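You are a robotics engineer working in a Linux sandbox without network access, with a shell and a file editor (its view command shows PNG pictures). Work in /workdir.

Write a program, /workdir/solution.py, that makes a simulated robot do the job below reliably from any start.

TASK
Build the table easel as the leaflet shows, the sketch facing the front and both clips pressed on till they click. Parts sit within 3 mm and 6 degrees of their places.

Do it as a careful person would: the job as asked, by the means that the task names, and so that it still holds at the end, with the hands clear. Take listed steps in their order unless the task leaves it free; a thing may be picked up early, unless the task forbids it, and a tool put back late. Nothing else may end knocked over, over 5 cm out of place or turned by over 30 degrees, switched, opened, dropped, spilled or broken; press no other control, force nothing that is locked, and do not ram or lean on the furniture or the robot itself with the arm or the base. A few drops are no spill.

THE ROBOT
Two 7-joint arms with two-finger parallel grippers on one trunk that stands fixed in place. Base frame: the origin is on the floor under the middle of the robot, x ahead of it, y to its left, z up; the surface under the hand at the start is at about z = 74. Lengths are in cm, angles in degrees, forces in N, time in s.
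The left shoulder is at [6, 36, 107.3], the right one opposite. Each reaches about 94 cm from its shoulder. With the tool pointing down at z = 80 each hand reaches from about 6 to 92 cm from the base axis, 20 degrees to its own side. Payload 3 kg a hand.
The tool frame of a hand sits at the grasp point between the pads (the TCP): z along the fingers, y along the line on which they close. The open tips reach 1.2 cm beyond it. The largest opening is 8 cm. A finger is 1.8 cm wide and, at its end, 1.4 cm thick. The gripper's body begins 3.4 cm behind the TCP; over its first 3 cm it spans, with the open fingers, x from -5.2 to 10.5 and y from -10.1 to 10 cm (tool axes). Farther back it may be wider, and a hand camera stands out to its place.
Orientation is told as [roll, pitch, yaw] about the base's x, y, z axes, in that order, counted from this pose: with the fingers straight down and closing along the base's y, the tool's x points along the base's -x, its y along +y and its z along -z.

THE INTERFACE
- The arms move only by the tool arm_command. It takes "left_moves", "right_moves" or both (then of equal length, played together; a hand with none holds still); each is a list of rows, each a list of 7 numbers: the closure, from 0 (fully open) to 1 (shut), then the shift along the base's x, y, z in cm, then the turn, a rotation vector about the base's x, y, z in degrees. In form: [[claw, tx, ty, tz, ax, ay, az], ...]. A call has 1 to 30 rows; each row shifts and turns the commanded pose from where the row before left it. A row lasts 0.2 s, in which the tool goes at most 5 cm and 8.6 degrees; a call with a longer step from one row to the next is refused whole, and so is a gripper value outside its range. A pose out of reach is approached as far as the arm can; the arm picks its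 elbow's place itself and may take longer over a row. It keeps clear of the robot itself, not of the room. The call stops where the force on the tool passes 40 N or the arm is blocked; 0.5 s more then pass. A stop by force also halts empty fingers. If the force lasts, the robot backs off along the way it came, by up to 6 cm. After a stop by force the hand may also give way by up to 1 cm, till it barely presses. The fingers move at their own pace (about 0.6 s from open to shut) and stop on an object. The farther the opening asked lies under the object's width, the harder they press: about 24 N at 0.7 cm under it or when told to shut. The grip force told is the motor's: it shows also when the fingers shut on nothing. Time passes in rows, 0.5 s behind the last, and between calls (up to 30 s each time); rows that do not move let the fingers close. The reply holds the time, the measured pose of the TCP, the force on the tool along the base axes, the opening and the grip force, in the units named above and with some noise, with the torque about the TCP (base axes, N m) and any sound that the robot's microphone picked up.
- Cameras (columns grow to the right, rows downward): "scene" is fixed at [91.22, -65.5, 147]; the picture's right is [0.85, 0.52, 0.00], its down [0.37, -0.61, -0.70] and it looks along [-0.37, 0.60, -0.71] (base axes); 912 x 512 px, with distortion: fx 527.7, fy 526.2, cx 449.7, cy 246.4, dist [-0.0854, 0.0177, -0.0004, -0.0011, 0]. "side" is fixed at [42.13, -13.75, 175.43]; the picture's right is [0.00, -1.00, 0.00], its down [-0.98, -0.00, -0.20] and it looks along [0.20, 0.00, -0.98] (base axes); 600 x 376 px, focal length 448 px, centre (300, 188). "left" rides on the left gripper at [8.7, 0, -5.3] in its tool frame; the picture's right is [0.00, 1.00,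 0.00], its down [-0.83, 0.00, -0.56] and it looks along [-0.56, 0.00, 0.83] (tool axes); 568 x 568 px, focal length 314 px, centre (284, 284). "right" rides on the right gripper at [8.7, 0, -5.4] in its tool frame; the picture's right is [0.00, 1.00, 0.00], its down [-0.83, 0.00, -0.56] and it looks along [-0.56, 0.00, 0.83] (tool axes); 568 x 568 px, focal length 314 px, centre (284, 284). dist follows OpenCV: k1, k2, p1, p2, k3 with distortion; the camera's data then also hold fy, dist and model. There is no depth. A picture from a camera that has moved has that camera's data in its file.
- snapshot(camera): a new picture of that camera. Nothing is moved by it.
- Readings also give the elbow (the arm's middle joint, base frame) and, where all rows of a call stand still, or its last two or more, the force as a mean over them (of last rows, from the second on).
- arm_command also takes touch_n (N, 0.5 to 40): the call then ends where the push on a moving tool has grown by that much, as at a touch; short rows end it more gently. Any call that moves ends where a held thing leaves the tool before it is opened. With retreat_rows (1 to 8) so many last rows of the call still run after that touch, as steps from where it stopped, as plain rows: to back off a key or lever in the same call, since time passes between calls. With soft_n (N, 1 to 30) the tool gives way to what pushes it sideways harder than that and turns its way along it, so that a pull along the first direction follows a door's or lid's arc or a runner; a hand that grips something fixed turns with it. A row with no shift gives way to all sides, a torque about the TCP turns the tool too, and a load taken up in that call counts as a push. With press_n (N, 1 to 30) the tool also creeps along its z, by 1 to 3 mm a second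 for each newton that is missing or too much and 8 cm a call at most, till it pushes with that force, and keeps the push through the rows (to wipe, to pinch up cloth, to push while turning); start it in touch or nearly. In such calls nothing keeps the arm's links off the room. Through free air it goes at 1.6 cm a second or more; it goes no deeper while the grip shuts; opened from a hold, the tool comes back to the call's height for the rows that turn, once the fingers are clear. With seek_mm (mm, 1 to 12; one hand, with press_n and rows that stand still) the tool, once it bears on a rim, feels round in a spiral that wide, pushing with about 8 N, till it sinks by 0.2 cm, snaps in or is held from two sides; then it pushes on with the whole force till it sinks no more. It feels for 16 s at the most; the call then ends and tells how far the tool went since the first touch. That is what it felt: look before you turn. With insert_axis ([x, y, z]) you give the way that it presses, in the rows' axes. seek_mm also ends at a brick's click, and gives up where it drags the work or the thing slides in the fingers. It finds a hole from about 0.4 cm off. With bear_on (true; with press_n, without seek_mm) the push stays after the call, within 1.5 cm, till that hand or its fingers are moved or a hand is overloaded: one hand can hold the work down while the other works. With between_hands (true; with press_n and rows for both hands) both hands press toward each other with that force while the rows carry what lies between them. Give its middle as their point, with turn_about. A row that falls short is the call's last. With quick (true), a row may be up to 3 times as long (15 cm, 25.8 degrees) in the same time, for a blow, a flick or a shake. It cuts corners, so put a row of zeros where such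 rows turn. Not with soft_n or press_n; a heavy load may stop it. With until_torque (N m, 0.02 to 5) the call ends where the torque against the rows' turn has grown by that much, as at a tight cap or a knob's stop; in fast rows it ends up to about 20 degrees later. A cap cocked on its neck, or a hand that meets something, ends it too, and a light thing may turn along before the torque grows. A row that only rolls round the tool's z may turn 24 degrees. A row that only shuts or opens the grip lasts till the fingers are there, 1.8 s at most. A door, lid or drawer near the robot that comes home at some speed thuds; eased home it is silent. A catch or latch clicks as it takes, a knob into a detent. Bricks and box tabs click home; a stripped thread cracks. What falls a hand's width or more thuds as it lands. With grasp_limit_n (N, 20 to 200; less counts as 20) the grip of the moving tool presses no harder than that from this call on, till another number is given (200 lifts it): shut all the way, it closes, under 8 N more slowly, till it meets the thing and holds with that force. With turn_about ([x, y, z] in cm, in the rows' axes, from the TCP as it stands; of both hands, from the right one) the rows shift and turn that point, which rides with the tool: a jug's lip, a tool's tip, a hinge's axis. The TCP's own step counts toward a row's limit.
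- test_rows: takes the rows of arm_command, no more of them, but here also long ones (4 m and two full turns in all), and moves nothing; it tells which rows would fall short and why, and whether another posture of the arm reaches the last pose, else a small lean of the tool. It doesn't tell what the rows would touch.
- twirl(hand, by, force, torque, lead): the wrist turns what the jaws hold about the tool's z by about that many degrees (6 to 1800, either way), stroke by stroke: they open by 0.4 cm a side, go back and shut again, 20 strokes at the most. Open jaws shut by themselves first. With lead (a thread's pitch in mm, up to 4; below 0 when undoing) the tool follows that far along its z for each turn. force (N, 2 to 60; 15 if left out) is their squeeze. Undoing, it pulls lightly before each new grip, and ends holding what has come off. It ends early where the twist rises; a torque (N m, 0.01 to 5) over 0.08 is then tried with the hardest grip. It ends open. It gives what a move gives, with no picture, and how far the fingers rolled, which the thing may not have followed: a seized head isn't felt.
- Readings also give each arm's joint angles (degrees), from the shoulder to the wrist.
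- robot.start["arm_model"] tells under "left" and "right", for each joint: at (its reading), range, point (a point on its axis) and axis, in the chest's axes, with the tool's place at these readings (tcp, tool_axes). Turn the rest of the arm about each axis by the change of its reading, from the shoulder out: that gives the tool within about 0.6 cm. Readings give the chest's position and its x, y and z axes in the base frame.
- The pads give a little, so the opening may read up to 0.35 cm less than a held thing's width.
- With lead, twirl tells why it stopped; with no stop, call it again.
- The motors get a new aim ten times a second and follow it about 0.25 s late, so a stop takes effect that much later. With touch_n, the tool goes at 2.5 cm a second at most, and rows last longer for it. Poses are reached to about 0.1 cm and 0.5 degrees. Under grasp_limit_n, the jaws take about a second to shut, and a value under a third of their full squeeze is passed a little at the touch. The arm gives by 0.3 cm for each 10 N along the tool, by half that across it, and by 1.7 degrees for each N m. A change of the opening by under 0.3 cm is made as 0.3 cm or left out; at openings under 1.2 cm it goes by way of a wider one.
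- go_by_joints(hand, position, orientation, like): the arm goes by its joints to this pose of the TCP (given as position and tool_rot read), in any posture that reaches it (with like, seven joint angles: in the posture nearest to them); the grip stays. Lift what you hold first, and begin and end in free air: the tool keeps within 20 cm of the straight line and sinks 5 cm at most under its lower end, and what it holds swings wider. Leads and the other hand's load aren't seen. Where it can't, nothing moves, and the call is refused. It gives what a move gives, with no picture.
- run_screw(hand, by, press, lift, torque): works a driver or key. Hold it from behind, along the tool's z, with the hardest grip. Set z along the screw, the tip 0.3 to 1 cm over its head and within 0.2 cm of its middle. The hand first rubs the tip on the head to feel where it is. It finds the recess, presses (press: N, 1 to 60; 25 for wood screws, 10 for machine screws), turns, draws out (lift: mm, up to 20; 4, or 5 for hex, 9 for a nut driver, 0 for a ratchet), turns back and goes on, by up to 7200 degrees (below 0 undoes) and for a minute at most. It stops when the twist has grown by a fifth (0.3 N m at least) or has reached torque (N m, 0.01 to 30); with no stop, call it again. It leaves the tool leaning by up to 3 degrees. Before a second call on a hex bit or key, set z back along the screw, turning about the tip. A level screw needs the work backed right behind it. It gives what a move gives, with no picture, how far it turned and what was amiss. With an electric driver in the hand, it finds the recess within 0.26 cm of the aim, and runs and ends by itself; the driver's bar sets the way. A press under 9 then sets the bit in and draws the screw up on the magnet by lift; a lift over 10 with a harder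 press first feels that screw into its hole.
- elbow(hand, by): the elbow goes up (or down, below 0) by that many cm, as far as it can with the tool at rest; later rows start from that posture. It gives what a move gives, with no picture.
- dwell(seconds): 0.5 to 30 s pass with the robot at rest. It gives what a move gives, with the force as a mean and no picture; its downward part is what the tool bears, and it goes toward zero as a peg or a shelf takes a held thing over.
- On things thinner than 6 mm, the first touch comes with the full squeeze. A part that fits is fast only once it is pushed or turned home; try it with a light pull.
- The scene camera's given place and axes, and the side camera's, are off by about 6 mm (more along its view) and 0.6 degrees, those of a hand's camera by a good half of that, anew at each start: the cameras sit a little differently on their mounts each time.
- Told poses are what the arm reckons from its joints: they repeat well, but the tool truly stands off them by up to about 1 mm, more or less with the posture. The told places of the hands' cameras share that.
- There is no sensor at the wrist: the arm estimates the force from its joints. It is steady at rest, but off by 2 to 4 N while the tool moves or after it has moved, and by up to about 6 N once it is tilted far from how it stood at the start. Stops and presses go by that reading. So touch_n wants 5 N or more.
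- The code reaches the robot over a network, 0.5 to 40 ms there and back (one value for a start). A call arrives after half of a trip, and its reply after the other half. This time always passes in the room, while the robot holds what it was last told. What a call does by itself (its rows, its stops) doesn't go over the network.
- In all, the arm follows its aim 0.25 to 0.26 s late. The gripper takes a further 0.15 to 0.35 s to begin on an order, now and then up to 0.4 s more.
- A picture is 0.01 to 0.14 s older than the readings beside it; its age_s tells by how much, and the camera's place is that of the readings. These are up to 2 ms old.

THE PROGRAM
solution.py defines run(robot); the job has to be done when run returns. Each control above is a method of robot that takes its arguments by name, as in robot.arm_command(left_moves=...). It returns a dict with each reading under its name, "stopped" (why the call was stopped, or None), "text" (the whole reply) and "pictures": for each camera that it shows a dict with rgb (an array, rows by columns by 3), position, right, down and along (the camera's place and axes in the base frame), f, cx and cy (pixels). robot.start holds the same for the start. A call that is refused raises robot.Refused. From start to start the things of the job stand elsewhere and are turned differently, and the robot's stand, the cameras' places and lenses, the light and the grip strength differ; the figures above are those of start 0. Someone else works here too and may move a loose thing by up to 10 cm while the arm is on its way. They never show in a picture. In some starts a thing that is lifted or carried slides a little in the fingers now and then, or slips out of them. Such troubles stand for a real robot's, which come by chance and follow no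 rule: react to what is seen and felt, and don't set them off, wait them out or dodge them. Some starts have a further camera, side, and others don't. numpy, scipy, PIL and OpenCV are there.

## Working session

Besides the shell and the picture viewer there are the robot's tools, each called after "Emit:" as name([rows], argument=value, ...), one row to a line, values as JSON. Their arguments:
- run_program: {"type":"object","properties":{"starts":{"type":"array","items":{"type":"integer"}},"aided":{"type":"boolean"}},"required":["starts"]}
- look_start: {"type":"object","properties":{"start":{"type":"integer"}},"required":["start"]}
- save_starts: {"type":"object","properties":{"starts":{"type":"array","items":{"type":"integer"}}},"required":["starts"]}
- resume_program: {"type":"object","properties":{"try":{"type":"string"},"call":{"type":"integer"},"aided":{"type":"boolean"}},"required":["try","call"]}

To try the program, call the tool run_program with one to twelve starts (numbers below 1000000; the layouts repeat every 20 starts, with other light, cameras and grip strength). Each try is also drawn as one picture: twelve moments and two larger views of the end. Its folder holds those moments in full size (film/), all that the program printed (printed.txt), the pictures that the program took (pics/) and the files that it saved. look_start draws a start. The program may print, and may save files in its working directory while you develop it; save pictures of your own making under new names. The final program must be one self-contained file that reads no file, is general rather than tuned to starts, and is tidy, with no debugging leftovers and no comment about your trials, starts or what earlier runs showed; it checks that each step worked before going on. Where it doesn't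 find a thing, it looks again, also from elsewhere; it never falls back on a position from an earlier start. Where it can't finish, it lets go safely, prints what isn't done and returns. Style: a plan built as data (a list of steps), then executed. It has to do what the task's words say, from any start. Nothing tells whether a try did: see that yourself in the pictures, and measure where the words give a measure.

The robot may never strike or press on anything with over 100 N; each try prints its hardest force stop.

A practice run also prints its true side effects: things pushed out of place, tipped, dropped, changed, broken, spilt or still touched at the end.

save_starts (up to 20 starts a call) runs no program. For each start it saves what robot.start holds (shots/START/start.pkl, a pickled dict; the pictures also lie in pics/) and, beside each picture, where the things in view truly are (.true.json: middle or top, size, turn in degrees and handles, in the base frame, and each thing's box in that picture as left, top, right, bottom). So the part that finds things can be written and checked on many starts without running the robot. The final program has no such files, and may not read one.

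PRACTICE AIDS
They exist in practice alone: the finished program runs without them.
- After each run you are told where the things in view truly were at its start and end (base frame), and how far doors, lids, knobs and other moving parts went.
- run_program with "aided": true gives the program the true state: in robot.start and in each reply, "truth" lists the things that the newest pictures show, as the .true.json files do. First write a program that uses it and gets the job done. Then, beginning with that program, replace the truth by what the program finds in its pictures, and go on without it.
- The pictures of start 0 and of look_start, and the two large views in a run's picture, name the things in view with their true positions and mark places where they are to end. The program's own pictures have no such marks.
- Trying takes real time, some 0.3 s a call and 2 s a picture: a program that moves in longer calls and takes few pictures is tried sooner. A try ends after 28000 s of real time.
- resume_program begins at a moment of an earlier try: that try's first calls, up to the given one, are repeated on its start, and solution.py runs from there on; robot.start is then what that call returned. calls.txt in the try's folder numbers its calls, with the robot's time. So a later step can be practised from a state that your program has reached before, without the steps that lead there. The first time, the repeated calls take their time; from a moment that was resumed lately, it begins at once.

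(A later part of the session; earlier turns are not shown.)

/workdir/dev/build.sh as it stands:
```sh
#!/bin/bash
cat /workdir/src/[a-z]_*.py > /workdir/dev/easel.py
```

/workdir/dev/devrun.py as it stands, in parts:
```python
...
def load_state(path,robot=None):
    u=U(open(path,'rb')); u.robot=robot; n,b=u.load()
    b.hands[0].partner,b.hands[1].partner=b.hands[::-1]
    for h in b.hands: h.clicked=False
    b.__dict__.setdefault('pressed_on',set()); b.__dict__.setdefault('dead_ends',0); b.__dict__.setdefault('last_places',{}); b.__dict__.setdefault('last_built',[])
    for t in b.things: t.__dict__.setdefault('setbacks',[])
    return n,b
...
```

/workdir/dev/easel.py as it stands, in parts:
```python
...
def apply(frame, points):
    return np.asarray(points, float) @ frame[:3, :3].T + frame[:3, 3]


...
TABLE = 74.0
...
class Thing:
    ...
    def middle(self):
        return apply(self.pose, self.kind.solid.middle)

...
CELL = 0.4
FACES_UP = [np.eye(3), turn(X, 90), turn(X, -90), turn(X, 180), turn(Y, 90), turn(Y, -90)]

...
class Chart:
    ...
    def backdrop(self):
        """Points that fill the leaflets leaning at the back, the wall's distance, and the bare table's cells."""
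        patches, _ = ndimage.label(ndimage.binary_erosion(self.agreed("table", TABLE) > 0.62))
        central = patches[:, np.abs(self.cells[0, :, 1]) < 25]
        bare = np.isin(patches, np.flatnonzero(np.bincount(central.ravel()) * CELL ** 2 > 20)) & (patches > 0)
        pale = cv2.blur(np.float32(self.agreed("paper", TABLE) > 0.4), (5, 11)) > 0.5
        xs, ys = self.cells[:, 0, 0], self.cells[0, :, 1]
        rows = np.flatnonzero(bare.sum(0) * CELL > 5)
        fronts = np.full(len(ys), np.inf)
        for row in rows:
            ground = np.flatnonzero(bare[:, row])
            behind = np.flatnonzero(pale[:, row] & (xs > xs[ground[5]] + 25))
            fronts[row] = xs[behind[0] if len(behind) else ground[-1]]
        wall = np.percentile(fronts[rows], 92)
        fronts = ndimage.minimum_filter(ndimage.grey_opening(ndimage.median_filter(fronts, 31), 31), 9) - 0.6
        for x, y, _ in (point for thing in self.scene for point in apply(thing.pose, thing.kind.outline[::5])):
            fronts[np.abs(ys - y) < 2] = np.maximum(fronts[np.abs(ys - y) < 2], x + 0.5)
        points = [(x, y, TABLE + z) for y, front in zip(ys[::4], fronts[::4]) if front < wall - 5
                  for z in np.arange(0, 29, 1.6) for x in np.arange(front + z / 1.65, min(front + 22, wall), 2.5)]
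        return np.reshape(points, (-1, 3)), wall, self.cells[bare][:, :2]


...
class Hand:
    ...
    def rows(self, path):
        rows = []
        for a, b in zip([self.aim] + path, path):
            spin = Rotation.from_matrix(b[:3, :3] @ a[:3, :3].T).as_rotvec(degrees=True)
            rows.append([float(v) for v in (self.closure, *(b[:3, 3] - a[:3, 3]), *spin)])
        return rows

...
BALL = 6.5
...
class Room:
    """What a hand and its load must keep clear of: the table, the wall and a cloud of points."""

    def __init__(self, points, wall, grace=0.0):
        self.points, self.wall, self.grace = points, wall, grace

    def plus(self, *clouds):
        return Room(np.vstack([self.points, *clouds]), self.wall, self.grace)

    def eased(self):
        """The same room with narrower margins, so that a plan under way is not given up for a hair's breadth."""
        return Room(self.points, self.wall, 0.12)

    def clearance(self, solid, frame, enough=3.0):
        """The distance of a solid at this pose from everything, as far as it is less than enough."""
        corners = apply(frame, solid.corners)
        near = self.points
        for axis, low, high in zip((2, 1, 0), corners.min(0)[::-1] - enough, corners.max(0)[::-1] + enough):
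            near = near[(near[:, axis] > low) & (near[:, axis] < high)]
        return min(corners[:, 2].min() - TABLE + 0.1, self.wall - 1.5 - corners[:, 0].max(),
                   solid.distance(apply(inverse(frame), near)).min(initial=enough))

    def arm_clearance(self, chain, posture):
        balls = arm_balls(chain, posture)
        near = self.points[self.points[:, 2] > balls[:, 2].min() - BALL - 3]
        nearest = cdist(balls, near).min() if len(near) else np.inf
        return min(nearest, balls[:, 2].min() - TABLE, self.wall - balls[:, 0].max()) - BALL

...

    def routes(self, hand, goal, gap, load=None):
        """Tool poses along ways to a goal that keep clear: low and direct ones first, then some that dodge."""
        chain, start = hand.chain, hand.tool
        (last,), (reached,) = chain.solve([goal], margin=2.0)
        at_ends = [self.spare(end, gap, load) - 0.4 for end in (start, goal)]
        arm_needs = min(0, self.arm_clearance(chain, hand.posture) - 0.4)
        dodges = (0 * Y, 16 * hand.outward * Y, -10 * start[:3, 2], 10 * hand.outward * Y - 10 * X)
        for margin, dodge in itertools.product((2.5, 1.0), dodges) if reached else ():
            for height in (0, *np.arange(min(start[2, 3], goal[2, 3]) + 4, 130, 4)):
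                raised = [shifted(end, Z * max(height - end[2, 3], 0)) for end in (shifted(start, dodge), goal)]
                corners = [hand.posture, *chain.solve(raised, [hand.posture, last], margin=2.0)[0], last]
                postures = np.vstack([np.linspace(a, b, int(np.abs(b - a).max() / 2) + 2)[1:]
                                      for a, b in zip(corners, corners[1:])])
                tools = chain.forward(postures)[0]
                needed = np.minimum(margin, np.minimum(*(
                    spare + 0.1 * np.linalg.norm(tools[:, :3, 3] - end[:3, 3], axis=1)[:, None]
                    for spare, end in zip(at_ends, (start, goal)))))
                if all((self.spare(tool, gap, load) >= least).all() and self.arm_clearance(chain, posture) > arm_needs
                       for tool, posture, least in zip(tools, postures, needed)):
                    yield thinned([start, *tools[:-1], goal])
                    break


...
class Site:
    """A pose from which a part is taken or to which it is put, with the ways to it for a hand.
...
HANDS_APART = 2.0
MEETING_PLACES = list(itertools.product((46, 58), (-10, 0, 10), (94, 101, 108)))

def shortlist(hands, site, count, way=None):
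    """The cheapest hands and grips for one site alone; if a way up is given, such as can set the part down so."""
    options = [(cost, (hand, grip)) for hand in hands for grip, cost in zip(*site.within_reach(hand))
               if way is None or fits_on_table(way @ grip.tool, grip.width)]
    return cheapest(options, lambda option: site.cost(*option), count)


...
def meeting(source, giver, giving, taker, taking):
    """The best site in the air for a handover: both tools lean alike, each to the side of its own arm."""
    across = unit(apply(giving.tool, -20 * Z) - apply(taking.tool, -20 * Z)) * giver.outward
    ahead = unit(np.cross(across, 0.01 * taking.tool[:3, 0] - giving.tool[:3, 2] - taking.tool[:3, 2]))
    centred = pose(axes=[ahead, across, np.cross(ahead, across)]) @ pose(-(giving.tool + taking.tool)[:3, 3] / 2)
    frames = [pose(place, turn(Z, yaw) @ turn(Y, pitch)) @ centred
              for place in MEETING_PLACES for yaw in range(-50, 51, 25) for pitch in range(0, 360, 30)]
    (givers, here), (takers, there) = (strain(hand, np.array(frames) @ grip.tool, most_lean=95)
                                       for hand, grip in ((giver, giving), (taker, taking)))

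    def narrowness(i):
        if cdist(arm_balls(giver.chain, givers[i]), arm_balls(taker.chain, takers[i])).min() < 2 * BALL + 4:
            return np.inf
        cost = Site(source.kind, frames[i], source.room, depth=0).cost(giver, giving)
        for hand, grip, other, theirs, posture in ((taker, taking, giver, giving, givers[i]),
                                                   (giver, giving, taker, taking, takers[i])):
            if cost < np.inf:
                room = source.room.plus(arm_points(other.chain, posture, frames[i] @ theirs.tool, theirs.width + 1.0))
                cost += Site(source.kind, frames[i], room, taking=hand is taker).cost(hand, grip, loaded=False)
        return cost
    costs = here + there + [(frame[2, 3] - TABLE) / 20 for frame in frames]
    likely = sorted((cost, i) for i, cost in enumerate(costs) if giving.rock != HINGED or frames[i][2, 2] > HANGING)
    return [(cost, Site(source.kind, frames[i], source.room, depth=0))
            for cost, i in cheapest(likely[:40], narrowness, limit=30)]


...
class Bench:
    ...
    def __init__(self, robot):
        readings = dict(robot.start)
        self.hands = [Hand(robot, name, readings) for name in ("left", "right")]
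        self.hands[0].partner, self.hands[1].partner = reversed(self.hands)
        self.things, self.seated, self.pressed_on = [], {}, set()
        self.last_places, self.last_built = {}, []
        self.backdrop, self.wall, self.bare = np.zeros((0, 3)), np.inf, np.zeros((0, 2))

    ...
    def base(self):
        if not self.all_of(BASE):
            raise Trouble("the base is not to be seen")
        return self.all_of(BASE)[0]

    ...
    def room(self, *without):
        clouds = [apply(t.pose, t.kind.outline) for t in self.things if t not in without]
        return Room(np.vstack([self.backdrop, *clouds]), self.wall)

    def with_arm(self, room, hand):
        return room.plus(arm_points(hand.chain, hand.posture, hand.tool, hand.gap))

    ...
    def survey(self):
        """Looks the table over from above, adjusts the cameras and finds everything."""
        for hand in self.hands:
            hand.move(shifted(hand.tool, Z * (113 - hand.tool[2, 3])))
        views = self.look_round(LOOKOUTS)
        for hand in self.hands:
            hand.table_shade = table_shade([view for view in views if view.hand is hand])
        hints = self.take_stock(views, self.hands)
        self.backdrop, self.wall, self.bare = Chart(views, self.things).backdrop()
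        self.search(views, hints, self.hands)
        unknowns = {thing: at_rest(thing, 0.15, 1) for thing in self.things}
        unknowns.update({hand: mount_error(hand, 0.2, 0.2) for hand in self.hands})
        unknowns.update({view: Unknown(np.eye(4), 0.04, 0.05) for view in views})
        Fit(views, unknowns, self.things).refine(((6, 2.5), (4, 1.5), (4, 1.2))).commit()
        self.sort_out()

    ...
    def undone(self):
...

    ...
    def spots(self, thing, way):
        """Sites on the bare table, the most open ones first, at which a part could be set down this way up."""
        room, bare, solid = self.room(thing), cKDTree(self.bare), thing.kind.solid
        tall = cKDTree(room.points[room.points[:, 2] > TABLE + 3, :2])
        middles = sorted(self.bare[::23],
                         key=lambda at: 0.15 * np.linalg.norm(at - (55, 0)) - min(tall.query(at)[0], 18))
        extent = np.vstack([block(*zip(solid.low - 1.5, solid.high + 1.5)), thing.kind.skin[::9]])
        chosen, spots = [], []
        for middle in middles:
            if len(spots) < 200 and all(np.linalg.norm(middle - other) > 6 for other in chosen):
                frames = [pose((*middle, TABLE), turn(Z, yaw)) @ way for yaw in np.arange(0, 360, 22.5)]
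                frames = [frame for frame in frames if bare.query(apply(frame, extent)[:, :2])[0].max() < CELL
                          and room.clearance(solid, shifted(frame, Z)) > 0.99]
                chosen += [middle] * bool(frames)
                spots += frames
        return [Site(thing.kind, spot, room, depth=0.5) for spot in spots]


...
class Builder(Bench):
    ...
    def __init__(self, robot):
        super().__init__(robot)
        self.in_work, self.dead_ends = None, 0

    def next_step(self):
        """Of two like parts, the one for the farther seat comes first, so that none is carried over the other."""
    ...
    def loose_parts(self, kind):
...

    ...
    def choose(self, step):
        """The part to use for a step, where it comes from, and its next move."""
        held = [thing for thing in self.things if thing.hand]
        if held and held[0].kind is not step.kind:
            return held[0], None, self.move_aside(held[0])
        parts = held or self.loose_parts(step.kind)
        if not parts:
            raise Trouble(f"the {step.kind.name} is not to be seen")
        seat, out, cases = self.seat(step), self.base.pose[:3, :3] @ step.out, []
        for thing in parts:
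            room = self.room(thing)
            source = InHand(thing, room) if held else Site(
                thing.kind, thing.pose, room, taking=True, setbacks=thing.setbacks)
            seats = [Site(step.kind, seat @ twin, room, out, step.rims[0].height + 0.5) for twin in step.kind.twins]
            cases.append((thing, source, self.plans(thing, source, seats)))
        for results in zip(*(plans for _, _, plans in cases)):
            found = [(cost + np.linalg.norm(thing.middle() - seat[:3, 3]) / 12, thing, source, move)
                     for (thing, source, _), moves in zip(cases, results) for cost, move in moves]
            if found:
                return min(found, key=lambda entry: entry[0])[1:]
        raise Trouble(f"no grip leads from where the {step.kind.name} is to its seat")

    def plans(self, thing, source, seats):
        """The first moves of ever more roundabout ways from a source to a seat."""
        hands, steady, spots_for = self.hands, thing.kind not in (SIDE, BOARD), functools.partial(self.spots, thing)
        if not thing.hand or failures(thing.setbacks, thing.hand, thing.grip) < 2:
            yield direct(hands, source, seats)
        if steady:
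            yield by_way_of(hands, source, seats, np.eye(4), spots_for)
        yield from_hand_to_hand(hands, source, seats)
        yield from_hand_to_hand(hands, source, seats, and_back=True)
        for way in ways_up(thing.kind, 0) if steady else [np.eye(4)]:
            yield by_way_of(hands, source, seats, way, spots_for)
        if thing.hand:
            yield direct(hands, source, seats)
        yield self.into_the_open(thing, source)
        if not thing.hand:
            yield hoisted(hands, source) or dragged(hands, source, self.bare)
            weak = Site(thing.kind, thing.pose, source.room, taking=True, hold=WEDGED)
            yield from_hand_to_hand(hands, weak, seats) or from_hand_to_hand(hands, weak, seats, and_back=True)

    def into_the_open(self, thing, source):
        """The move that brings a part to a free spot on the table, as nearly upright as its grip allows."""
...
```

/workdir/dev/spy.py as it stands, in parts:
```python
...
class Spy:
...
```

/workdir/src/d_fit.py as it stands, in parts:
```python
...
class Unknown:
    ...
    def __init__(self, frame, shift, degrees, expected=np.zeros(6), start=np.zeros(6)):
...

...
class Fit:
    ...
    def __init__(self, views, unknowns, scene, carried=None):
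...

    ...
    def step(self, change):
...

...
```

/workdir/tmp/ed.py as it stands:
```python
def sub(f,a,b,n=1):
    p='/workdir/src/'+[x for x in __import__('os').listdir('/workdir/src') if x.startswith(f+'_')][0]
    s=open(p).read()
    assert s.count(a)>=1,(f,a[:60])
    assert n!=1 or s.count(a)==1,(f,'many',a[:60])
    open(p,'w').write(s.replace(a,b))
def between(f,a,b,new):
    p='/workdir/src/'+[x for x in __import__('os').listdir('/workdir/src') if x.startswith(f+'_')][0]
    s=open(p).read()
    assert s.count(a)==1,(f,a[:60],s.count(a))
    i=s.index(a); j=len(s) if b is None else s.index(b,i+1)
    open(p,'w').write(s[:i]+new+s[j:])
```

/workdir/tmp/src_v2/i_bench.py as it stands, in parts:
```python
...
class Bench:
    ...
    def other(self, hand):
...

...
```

View /workdir/tmp/a.png

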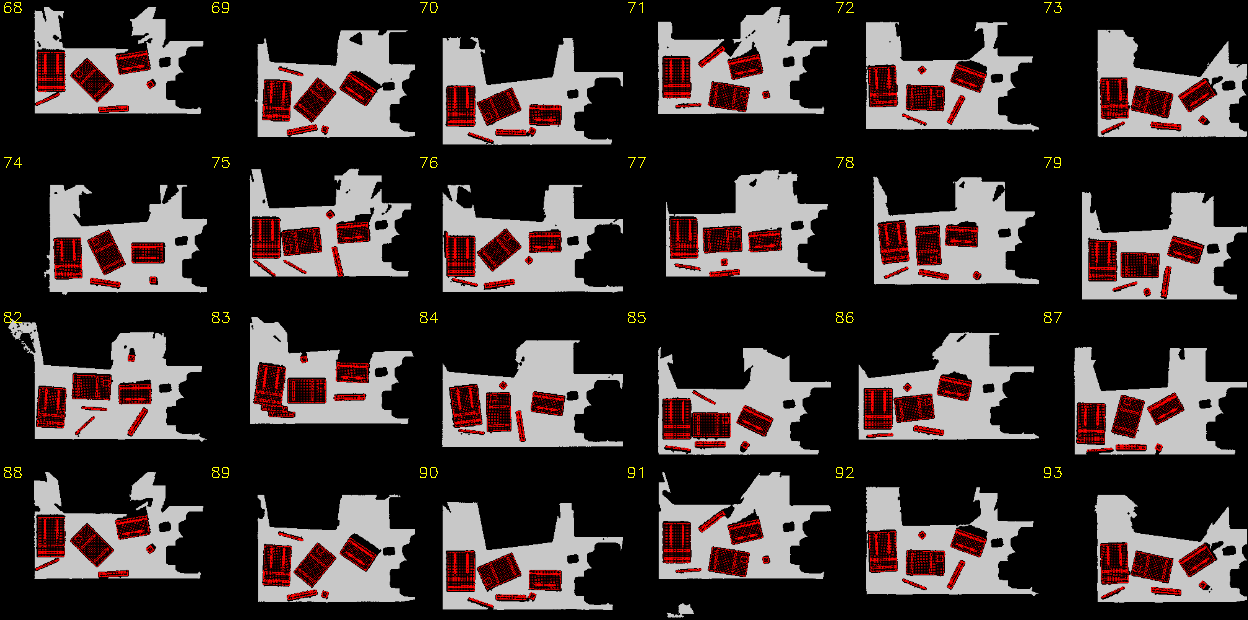

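```bash
cd /workdir; grep -n "\.wall\|Room(" src/*.py dev/devrun.py dev/scen.py | cut -c1-150; python3 - <<'E'
import sys; sys.path.insert(0,'tmp')
from ed import *
sub('e','''FACES_UP = [''','''# Where the table top ends: the x of its front edge, the y of its left one, and the x of the wall behind it.
Bounds = namedtuple("Bounds", "front left wall")
FACES_UP = [''')
sub('e','''"""Points that fill the leaflets leaning at the back, the wall's distance, and the bare table's cells."""''','''"""Points that fill the leaflets leaning at the back, the table's bounds, and its bare cells."""''')
sub('e','''        return np.reshape(points, (-1, 3)), wall, self.cells[bare][:, :2]''',
'''        bounds = Bounds(np.median(xs[bare[:, rows].argmax(0)]), ys[rows[-1]], wall)
        return np.reshape(points, (-1, 3)), bounds, self.cells[bare][:, :2]''')
sub('g','''    def __init__(self, points, wall, grace=0.0):
        self.points, self.wall, self.grace = points, wall, grace
''','''    def __init__(self, points, bounds, grace=0.0):
        self.points, self.bounds, self.grace = points, bounds, grace
''')
sub('g','Room(np.vstack([self.points, *clouds]), self.wall, self.grace)','Room(np.vstack([self.points, *clouds]), self.bounds, self.grace)')
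sub('g','''        return Room(self.points, self.wall, 0.12)
''','''        return Room(self.points, self.bounds, 0.12)

    def inland(self, points):
        """How far points lie within the table's open edges."""
        return np.minimum(points[..., 0] - self.bounds.front, self.bounds.left - points[..., 1])
''')
sub('g','self.wall - 1.5 - corners','self.bounds.wall - 1.5 - corners')
sub('g','self.wall - balls[:, 0].max()) - BALL','self.bounds.wall - balls[:, 0].max()) - BALL')
sub('g','''    def routes(self, hand, goal, gap, load=None):
        """Tool poses along ways to a goal that keep clear: low and direct ones first, then some that dodge."""
''','''    def routes(self, hand, goal, gap, load=None):
        """Ways to a goal that keep clear. Those that take a load toward the table's edge come last."""
        risky = []
        for route in self.clear_routes(hand, goal, gap, load):
            inland = self.inland(np.array([hand.tool, *route])[:, :3] @ load[1] @ (*load[0].middle, 1)) if load else [0]
            if min(inland) > min(inland[0], inland[-1], 12) - 1.5:
                yield route
            else:
                risky.append((-min(inland), route))
        yield from (route for _, route in sorted(risky, key=lambda entry: entry[0]))

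    def clear_routes(self, hand, goal, gap, load):
        """Tool poses along ways to a goal: low and direct ones first, then some that dodge."""
''')
sub('h','itertools.product((46, 58), (-10, 0, 10), (94, 101, 108))','itertools.product((46, 56, 66), (-10, 0, 10), (94, 101, 108))')
sub('h','''    costs = here + there + [(frame[2, 3] - TABLE) / 20 for frame in frames]
''','''    middles = np.array(frames)[:, :3] @ (*source.kind.solid.middle, 1)
    costs = here + there + (middles[:, 2] - TABLE) / 20 + np.maximum(16 - source.room.inland(middles), 0) / 2
''')
sub('i','self.backdrop, self.wall, self.bare = np.zeros((0, 3)), np.inf, np.zeros((0, 2))','self.backdrop, self.bounds, self.bare = np.zeros((0, 3)), Bounds(0, np.inf, np.inf), np.zeros((0, 2))')
sub('i','Room(np.vstack([self.backdrop, *clouds]), self.wall)','Room(np.vstack([self.backdrop, *clouds]), self.bounds)')
sub('i','self.backdrop, self.wall, self.bare = Chart','self.backdrop, self.bounds, self.bare = Chart')
sub('i','''    def with_arm(self, room, hand):''','''    def outlines(self, steps):
        """Points on the parts of these steps as they will stand in the easel, and a little above."""
        return [apply(self.base.pose @ step.seat, step.kind.outline) + lift * Z for step in steps for lift in (0, 1)]

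    def with_arm(self, room, hand):''')
sub('i','''        room, bare, solid = self.room(thing), cKDTree(self.bare), thing.kind.solid
        tall = cKDTree(room.points[room.points[:, 2] > TABLE + 3, :2])
        middles = sorted(self.bare[::23],
                         key=lambda at: 0.15 * np.linalg.norm(at - (55, 0)) - min(tall.query(at)[0], 18))
''','''        before = itertools.takewhile(lambda step: step.kind is not thing.kind, self.undone())
        room, bare, solid = self.room(thing).plus(*self.outlines(before)), cKDTree(self.bare), thing.kind.solid
        tall = cKDTree(room.points[room.points[:, 2] > TABLE + 3, :2])
        middles = sorted(self.bare[::23], key=lambda at: 0.15 * np.linalg.norm(at - (55, 0))
                         - min(tall.query(at)[0], 18) - 1.5 * min(room.inland(at), 10))
''')
sub('j','''        self.in_work, self.dead_ends = None, 0

    def next_step''','''        self.in_work, self.dead_ends, self.found_free = None, 0, {}

    def next_step''')
sub('j','''        parts = held or self.loose_parts(step.kind)
        if not parts:''','''        for thing, source in () if held else self.soon_shut_in(step):
            for _, move in self.into_the_open(thing, source):
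                return thing, source, move
        parts = held or self.loose_parts(step.kind)
        if not parts:''')
sub('j','''    def plans(self, thing, source, seats):''','''    def soon_shut_in(self, step):
        """The parts of later steps that the growing easel will put out of the hands' way, with their sites."""
        for thing in self.things:
            later = [other for other in self.undone() if other.kind is thing.kind is not step.kind]
            unmoved = np.linalg.norm(thing.middle() - self.found_free.get(thing, 0)) < 1
            if later and thing in self.loose_parts(thing.kind) and not unmoved and len(thing.setbacks) < 3:
                before = self.undone()[:self.undone().index(later[0])]
                used = [part for other in before for part in self.loose_parts(other.kind)]
                then = self.room(thing, *used).plus(*self.outlines(before))
                if shortlist(self.hands, Site(thing.kind, thing.pose, then, taking=True), 1):
                    self.found_free[thing] = thing.middle()
                else:
                    yield thing, Site(thing.kind, thing.pose, self.room(thing), taking=True, setbacks=thing.setbacks)

    def plans(self, thing, source, seats):''')
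E
python3 - <<'E'
p='/workdir/dev/devrun.py'; s=open(p).read()
s=s.replace("    for t in b.things: t.__dict__","    b.__dict__.setdefault('found_free',{})\n    if 'bounds' not in b.__dict__:\n        col=np.round(b.bare[:,1]/.4); b.bounds=easel.Bounds(np.median([b.bare[col==c,0].min() for c in np.unique(col)]),np.percentile(b.bare[:,1],99.5),b.wall)\n    for t in b.things: t.__dict__",1)
open(p,'w').write(s)
E
dev/build.sh; python3 tmp/u2.py 047_start83:20 047_start82:20 047_start91:20 047_start90:276 047_start92:20
```

```text
src/g_room.py:34:        self.points, self.wall, self.grace = points, wall, grace
src/g_room.py:37:        return Room(np.vstack([self.points, *clouds]), self.wall, self.grace)
src/g_room.py:41:        return Room(self.points, self.wall, 0.12)
src/g_room.py:49:        return min(corners[:, 2].min() - TABLE + 0.1, self.wall - 1.5 - corners[:, 0].max(),
src/g_room.py:56:        return min(nearest, balls[:, 2].min() - TABLE, self.wall - balls[:, 0].max()) - BALL
src/i_bench.py:22:        self.backdrop, self.wall, self.bare = np.zeros((0, 3)), np.inf, np.zeros((0, 2))
src/i_bench.py:40:        return Room(np.vstack([self.backdrop, *clouds]), self.wall)
src/i_bench.py:79:        self.backdrop, self.wall, self.bare = Chart(views, self.things).backdrop()
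runs/047_start83 right side [85.9  1.8 77. ] set down right [0.  1.1 4.6] 24 [ 54.5 -38.1  77.3] 100.11 None 13
runs/047_start82 right side [59.7 26.2 82.1] put in left [ 0.   0.7 12.3] 0 [67.8  1.2 82.3] 1.41 None 3
runs/047_start91 right side [72.5 25.6 82.1] put in left [ 0.   0.7 12.3] 0 [54.7 -7.4 82.3] -9.41 None 3
runs/047_start90 ledge [32.5  2.5 75.1] set down left [0.  0.  1.5] 0 [67.6 35.6 75.2] 1.78 None 10
runs/047_start92 right side [67.1 27.  82.1] put in left [ 0.   0.7 12.3] 0 [54.6  0.  82.4] -4.01 None 2
```

```bash
cd /workdir; awk '$1>=119 && $1<=160' runs/047_start93/log.txt | cut -c1-175 | head -42; echo ...; awk '$1>=196 && $1<=272' runs/047_start93/log.txt | grep -v measure | cut -c1-150 | head -40
```

```text
119 194s seeking side 4 False 0.08
119 194s seeking side 14 False 0.53
119 194s seeking side 4 True 0.53
119 194s seeking side 16 True 0.98
119 194s found side 0.98 [49.33 -23.94 75.87] [0.98 0.01 -0.18]
119 194s measure ba 0.97/2445 [0.04 0.01 0.04]
119 194s ==== left side
119 194s way left side put in left [0 0.7 12.3] 0.9 0.26 [50.29 -16.86 74.84] None
125 222s relocate side 0.97 0.95 137 [-0.01 -0.02 -0.01] [0.02 -0.01 -0.17]
128 225s relocate side 0.93 0.9 223 [-0.02 0 0.02] [0.01 -0.01 0.03]
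130 228s gripped 0.87 27 [0.9 2.1 1.9]
135 236s measure ba 0.96/307
135 236s refit side 0.6 (0.93 214) [0.18 -0.01 1.44] [-0.1 -0.02 -0.04]
135 236s measure ba 0.96/303 si 0.90/214
135 236s at [6.61] [[-0.03 0.08]] 0
138 241s watcher [-25.28 2.18 15.4] 60.12
140 241s measure ba 0.93/407 [-0.01 -0.03 0]
140 241s measure ba 0.94/407 si 0.88/370 [0.02 0.02 0]
140 241s at [6.53] [[-0.04 0.08]] 0
144 245s measure ba 0.92/388 [0.01 -0.04 0.04]
144 245s measure ba 0.90/388 si 0.95/370 [0.03 0.04 0.06]
144 245s at [2.06] [[-0.03 0.1]] 0
144 245s rim 1.2 0 [0 0]
146 248s down 0.2 True [2.03] [[-0.07 -0.15]] [0.5 0.3 0.9]
148 248s measure ba 0.90/395 [0.02 -0.04 0.05]
148 248s measure ba 0.89/384 si 0.92/373 [0.04 0.03 0.07]
148 248s at [2.05] [[-0.03 0.04]] 0
148 248s rim 1.2 0 [0 0]
150 251s down 0.2 True [2.06] [[-0.03 -0.02]] [0.8 0.8 -0.2]
152 251s measure ba 0.92/386 [0.03 -0.04 0.04]
152 251s measure ba 0.90/384 si 0.90/375 [0.05 0.04 0.03]
152 251s at [2.04] [[-0.02 0.04]] 0
152 251s rim 1.2 0 [0.05 0.05]
154 254s down 0.2 True [2.03] [[0 -0.07]] [0.7 1 -0.2]
156 254s measure ba 0.92/385 [0.02 -0.05 0.05]
156 254s measure ba 0.89/385 si 0.94/379 [0.04 0.04 0.07]
156 254s at [2.05] [[-0.02 0.05]] 0
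156 254s rim 1.2 0 [-0.05 -0.05]
157 256s down 0.5 True [2.05] [[-0.06 0.01]] [-0.3 1.6 -0.3]
159 256s measure ba 0.90/389 [0.02 -0.03 0.05]
159 256s measure ba 0.89/381 si 0.92/379 [0.05 0.05 0.05]
159 256s at [2.04] [[-0.04 0.04]] 0
...
197 287s down 0.2 True [1.99] [[-0.1 -0.05]] [0.3 -0.4 0.5]
199 287s at [2.05] [[-0.07 0.02]] 0
199 287s rim 1.2 0 [0.16 0.16]
201 290s down 0.2 True [2.07] [[0.05 0.11]] [0 0.2 0.4]
203 290s at [2.05] [[-0.04 0.2]] 0
203 290s rim 1.2 0 [-0.16 -0.16]
204 292s down 0.5 True [2.03] [[0.02 0.05]] [-0.1 0.4 0.1]
206 292s at [2.06] [[0.14 0.14]] 0
208 294s PRINT Looking again, because the part does not go in.
208 294s TROUBLE the part does not go in
213 299s watcher [-25.36 2.06 15.18] 60.12
215 299s ==== right side
215 299s way right side put in left [0.03 0.55 13.8] 0.9 6 [52.78 -5.04 74.92] None
220 304s at [6.66] [[0.04 -0.05]] 0
223 309s watcher [-25.34 2.07 15.25] 55.67
225 309s at [6.65] [[-0.04 -0.03]] 0
229 312s at [2.11] [[-0.05 0.01]] 0
229 312s rim 1.2 0 [0 0]
232 317s down -0.35 False [0.86] [[0.05 -0.06]] [0.4 0.3 -0.9]
234 317s at [0.85] [[0.03 -0.05]] 0
236 320s home 0 [-0.03] [[-0.05 0.04]] [-2.5 1 5.3] (0 0)
238 320s at [-0.03] [[-0.05 0]] 0
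243 325s released 0.96 [-0.03 0.01 -0.03 0.07 0.05 -0.04]
243 325s ==== left side
243 325s way left side hand over left [1.16 5.26 2.3] 4.6 37.43 [57.1 5.71 95.61] [0 0.7 12.3]
248 336s relocate side 0.97 1 301 [0.01 0.01 -0.04] [0.53 -0.36 -0.04]
251 339s relocate side 0.95 0.97 242 [0 -0.04 0.02] [0.09 -0.01 -0.19]
253 342s gripped 4.52 26.9 [-0.8 1.6 -1]
261 353s relocate side 0.97 0.96 119 [-0.05 0.16 0.24] [-0.13 0.24 -0.05]
264 358s relocate side 0.96 0.91 204 [-0.12 -0.11 -0.13] [0.56 0.27 -1.03]
266 360s gripped 0.87 26.4 [1.6 -0.7 -0.7]
271 368s ==== left side
271 368s way left side put in right [0 0.7 12.3] 0.9 7.44 [50.23 -16.84 74.92] None
```

```bash
cd /workdir; awk '$1>=199 && $1<=441' runs/047_start91/log.txt | grep -E " (way|at|rim|down|refit|watcher) " | cut -c1-120 | sed 's/^[0-9]* [0-9]*s //' | awk '/^rim/{printf "\n"} {printf "%s | ", $0}' | cut -c1-200; echo; awk '$1>=303 && $1<=363' runs/047_start88/log.txt | grep -v measure | cut -c1-140
```

```text
way top rail put in left [0 0 2.6] 0.9 0.16 [57.93 -1.91 86.98] None | refit rail 0.7 (0.85 110) [-0.06 0.01 -0.1] [0.14 -0.19 -0.04] | at [8.35 8.36] [[0.12 0.01] [0.09 0.09]] 0.03 | watcher [6.36 -3
rim 2.8 0 [0 0.25] | down -0.35 False [2.49 3.15] [[-0.02 0.19] [-0.04 0.24]] [0.8 -1 0.8] | at [2.52 3.17] [[-0.04 0.21] [-0.06 0.21]] 0 | 
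rim 2.8 1 [0 0.25] | down -0.35 False [1.67 2.41] [[-0.01 0.25] [-0.03 0.25]] [1.5 -0.6 0.4] | at [1.7 2.44] [[0 0.23] [0 0.22]] -0.02 | 
rim 1.4 0 [0 0] | down -0.35 False [1.15 1.82] [[-0.05 0] [-0.05 0.02]] [2.5 0.2 0] | at [1 1.78] [[-0.01 0.01] [0 0.02]] -0.03 | 
rim 1.4 1 [0 0] | down -0.35 False [0.47 1.23] [[0.01 0.04] [0.02 0.03]] [0.3 0.8 3.3] | at [0.44 1.38] [[0.04 0.04] [-0.09 0.02]] 0.1 | 
rim 1.4 1 [0 0] | down -0.35 False [0.58 1.31] [[0.15 0.1] [0.03 0.05]] [-0.4 0.9 6.1] | at [0.45 1.46] [[0.03 0.05] [0.04 0.07]] -0.06 | 
rim 1.4 1 [0.04 0.04] | down -0.35 False [0.61 1.29] [[0.09 0.07] [0.12 0.07]] [-0.9 0.5 5.2] | at [0.43 1.47] [[0.02 0.05] [0.1 0.01]] -0.13 | 
rim 1.4 1 [-0.04 -0.04] | down -0.35 False [0.5 1.25] [[-0.11 -0.06] [0 -0.08]] [-0.1 -0.2 5.2] | at [0.33 1.5] [[0.02 0.03] [0.11 0]] -0.15 | 
rim 1.4 1 [0.04 -0.04] | down -0.35 False [0.54 1.29] [[-0.03 0.03] [0.1 0.05]] [-1.7 -1.2 4] | at [0.37 1.49] [[0.03 0.05] [0.1 0.03]] -0.12 | 
rim 1.4 1 [-0.04 0.04] | down -0.35 True [0.64 1.45] [[-0.07 0.1] [0.03 0.06]] [-0.5 -0.9 0.5] | at [0.62 1.45] [[0 0.04] [0.06 0.04]] -0.09 | 
rim 1.4 1 [0 0] | down -0.35 False [0.54 1.31] [[-0.02 0.03] [0.05 -0.01]] [-1.3 0.6 5.6] | at [0.43 1.48] [[0.01 0.03] [0.05 0.03]] -0.09 | 
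rim 1.4 1 [0.08 0] | down -0.35 True [0.54 1.3] [[0.11 0.03] [0.17 0.02]] [-0.2 0.6 1.9] | at [0.39 1.5] [[0.05 0.04] [0.21 0.03]] -0.21 | 
rim 1.4 1 [0 0.08] | down -0.35 True [0.56 1.36] [[-0.13 0.12] [0.06 0.07]] [-0.7 0 1.4] | at [0.4 1.49] [[0.04 0.06] [0.11 0.05]] -0.12 | 
rim 1.4 1 [-0.08 0] | down -0.35 False [0.59 1.38] [[-0.05 0] [0.04 -0.01]] [-1 0.3 4.7] | at [0.56 1.51] [[0.07 0.03] [0.09 0.03]] -0.05 | 
rim 1.4 1 [0 -0.08] | down -0.35 False [0.55 1.31] [[-0.01 -0.02] [0.02 -0.01]] [0.1 -1.2 4.7] | at [0.37 1.49] [[0.09 0.04] [0.1 0.01]] -0.07 | 
rim 1.4 1 [0.08 0.08] | down -0.35 True [0.58 1.35] [[0.16 0.06] [0.2 0.08]] [-1 -1.3 0.8] | at [0.41 1.52] [[0.03 0.05] [0.12 0.03]] -0.14 | 
rim 1.4 1 [-0.08 -0.08] | down -0.35 False [0.56 1.33] [[-0.15 -0.08] [-0.04 -0.08]] [-0.2 -0.4 5.7] | at [0.4 1.48] [[0.04 -0.04] [0.12 0.02]] -0.13 | 
rim 1.4 1 [0.08 -0.08] | down -0.35 False [0.65 1.42] [[0.05 -0.08] [0.15 -0.06]] [0.9 -0.9 5.3] | at [0.58 1.47] [[0.05 -0.04] [0.15 -0.03]] -0.14 | 
rim 1.4 1 [-0.08 0.08] | down -0.35 False [0.57 1.34] [[-0.17 0.17] [-0.06 0.09]] [-0.8 -1.1 4.6] | at [0.46 1.47] [[0.05 0.05] [0.03 0.09]] -0.03 | 
rim 1.4 1 [0.14 0.14] | down -0.35 False [0.64 1.39] [[0.16 0.15] [0.16 0.14]] [0.6 -2.5 3.4] | at [0.59 1.5] [[0.04 0.05] [0.03 0.11]] -0.03 | 
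rim 1.4 1 [-0.14 -0.14] | down -0.35 True [0.58 1.37] [[-0.06 -0.07] [-0.05 -0.12]] [0.9 -0.5 0.3] | at [0.47 1.52] [[0.07 0.01] [0.07 -0.17]] -0.04 | watcher [2.53 25.3 10.58] 45.93 | way top rail pu
rim 2.8 1 [0 0.25] | down -0.35 False [3.18 2.46] [[-0.01 0.25] [-0.02 0.26]] [-0.4 0.6 1] | at [3.19 2.48] [[-0.04 0.25] [-0.04 0.3]] -0.02 | 
rim 2.8 0 [0 0.25] | down -0.35 False [2.62 1.87] [[0.01 0.26] [0 0.25]] [-0.4 0.7 4.3] | at [2.75 1.73] [[0.06 0.23] [-0.05 0.24]] 0.07 | 
rim 2.8 0 [0 0.25] | down -0.35 False [2.46 1.82] [[0.05 0.27] [-0.04 0.26]] [0.8 1.2 1.1] | at [2.45 1.77] [[-0.03 0.29] [-0.04 0.25]] -0.02 | 
rim 1.4 1 [0 0] | down -0.35 False [1.79 1.09] [[-0.06 -0.03] [-0.06 -0.06]] [0.4 0.2 -0.2] | at [1.8 1.07] [[-0.04 -0.03] [-0.05 -0.04]] 0 | 
rim 1.4 0 [0 0] | down -0.35 False [1.37 0.58] [[0.03 0.04] [0.01 0.03]] [-0.1 -0.6 4] | at [1.44 0.51] [[-0.03 0.05] [-0.06 0.02]] -0.01 | 
rim 1.4 0 [0 0] | down -0.35 False [1.27 0.55] [[-0.06 0.04] [-0.07 0.03]] [-0.9 0.3 2.5] | at [1.37 0.5] [[0.08 0.03] [-0.06 0.03]] 0.11 | 
rim 1.4 0 [0.04 0.04] | down -0.35 False [1.38 0.61] [[0.04 0.04] [-0.1 0.03]] [-1.4 1 4] | at [1.46 0.51] [[-0.1 0.03] [-0.06 0.03]] -0.07 | 
rim 1.4 0 [-0.04 -0.04] | down -0.35 False [1.26 0.5] [[-0.07 -0.01] [-0.02 -0.03]] [0.4 -0.2 4.4] | at [1.48 0.32] [[-0.06 0] [-0.06 -0.05]] -0.06 | 
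rim 1.4 0 [0.04 -0.04] | down -0.35 False [1.27 0.53] [[0.07 -0.03] [0.11 0.03]] [-1.4 -0.2 5.1] | at [1.46 0.31] [[-0.06 -0.02] [-0.06 0.02]] -0.05 | 
rim 1.4 0 [-0.04 0.04] | down -0.35 False [1.35 0.6] [[-0.03 0.08] [0 0.11]] [-0.8 1.1 6.3] | at [1.43 0.45] [[-0.02 0.08] [-0.06 0]] 0 | 
rim 1.4 0 [0 0] | down -0.35 False [1.01 0.33] [[0.07 -0.03] [0.06 -0.06]] [0.3 1.2 2.6] | at [1.05 0.36] [[0.04 0] [-0.01 0]] 0.03 | at [0.02 -0.01] [[-0.05 0.02] [-0.04 0.03]] -0.01 | way ledge put 

303 381s released 0.73 [-0.02 -0.02 -0.02 0.15 -0.1 0.14]
303 381s ==== right clip
303 381s way right clip put in right [0 0 2] 1.3 18.58 [66.94 7.4 92.32] None
308 388s relocate clip 0.92 0.87 68 [-0.05 0 0] [-1.88 0.03 -1.29]
311 392s relocate clip 0.71 0.67 113 [-0.05 -0.06 -0.01] [-1.28 0.02 1.95]
313 394s gripped 1.26 37.6 [-0.4 -0.1 1.3]
318 402s at [6.72] [[-0.09 -1.04]] 0
321 408s watcher [8.47 24.27 21.76] 27.65
323 408s at [6.79] [[-0.04 -1.08]] 0
327 412s at [2.35] [[0.05 -0.03]] 0
327 412s rim 1.48 0 [0 0]
330 416s down -0.35 False [1.11] [[0.02 0.04]] [-0.3 0.7 1.8]
332 416s at [1.1] [[0.07 0.03]] 0
332 416s rim 0.5 0 [0 0]
335 421s down -0.35 False [0.21] [[0.05 0.02]] [-1 0.1 1.5]
337 421s refit clip 0.64 (0.73 62) [-0.24 0.04 0.18] [0.15 -2.84 0.04]
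337 421s at [0] [[-0.39 -0.03]] 0
339 424s home 0 [0.16] [[0.13 0]] [-2.6 1.9 7.8] (0 0)
340 428s pressed 18 False [0.07] [[0.33 -0.06]] [-3.5 2.8 18.5]
341 430s pressed 30 False [-0.21] [[0.46 -0.08]] [-5.9 6 29.4]
344 432s at [-0.1] [[-0.44 0.02]] 0
346 436s home 0 [-0.1] [[-0.04 0]] [-3.4 -0.4 11.2] (0 0)
347 438s pressed 18 False [-0.13] [[0 -0.01]] [-5.3 0.6 17.2]
348 441s pressed 30 False [-0.31] [[0.16 -0.01]] [-6.7 2.9 28.7]
349 443s heard snap
352 444s at [-0.22] [[-0.45 -0.03]] 0
352 444s centre 0.25 0.29
355 446s at [-0.21] [[-0.66 -0.03]] 0
355 446s centre 0.13 0.18
358 448s refit clip 0.48 (0.56 35) [-0.13 0.02 0.2] [0.42 9.61 0]
358 448s refit clip 0.56 (0.7 34) [-0.3 0.02 0.35] [0.44 22.28 0.01]
358 448s at [-0.63] [[-0.17 -0.02]] 0
358 448s centre -0.01 0.04
363 452s released 0.92 [0 0.01 0.09 -0.4 -0.26 0.54]
363 452s ==== left clip
363 452s way left clip put in right [0 0 2] 1.3 19.35 [59.23 -0.33 92.24] None
```

```bash
cd /workdir; ls; ls src dev tmp | head -150; wc -l src/*.py; cat solution.py | head -40
```

```text
dev
pics
runs
shots
solution.py
src
start0
tmp
dev:
__pycache__
ba.py
basic.py
build.sh
devrun.py
dims.py
easel.py
exp1.py
exp2.py
exp3.py
exp4.py
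final.py
rect.py
scen.py
sheet.py
spy.py
stub.sh
tools.py

src:
a_geometry.py
b_parts.py
c_view.py
d_fit.py
e_find.py
f_arm.py
g_room.py
h_grips.py
i_bench.py
j_work.py
k_plan.py

tmp:
a.png
b.png
ba.pkl
back.pkl
brief.sh
cal.pkl
cal.py
cal2.pkl
calls.py
col.pkl
col.py
creep.py
d1.py
diag.py
e.py
e1.py
e2.py
e3.py
e4.py
e5.py
e6.py
e7.py
e8.py
ed.py
edit1.py
edit10.py
edit11.py
edit12.py
edit13.py
edit14.py
edit2.py
edit3.py
edit4.py
edit9.py
fallback_027.py
fallback_029.py
fallback_046.py
final_try.py
found.pkl
m.py
mc.py
mc1.txt
mc2.txt
mont.py
o1.txt
o2.txt
ortho.py
ov.py
overview.py
pics.py
plot.py
replay.py
seqs.pkl
side0.png
side1.png
src_v1
src_v2
src_v3
src_v4
src_v5
src_v6
src_v7
src_v8
src_v9
t1.py
t10.py
t11.py
t12.py
t13.py
t14.py
t15.py
t2.py
t3.py
t4.py
t5.py
t6.py
t7.py
t8.py
t9.py
u1.py
u2.py
u3.py
v1.py
v2.py
v3.py
v4.py
v5.py
v6.py
v7.py
v8.py
w1.py
w2.py
w3.py
w4.py
w5.py
x1.py
x2.py
x3.py
x4.py
x5.py
y1.py
y2.py
y3.py
z1.py
z2.py
z3.py
z4.py
z5.py
z6.py
   191 src/a_geometry.py
    63 src/b_parts.py
   133 src/c_view.py
   285 src/d_fit.py
   232 src/e_find.py
   185 src/f_arm.py
   129 src/g_room.py
   409 src/h_grips.py
   323 src/i_bench.py
   465 src/j_work.py
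    56 src/k_plan.py
  2471 total
import sys; sys.path.insert(0,'/workdir/dev')
import devrun
def run(robot): devrun.run(robot,state=None,)
```

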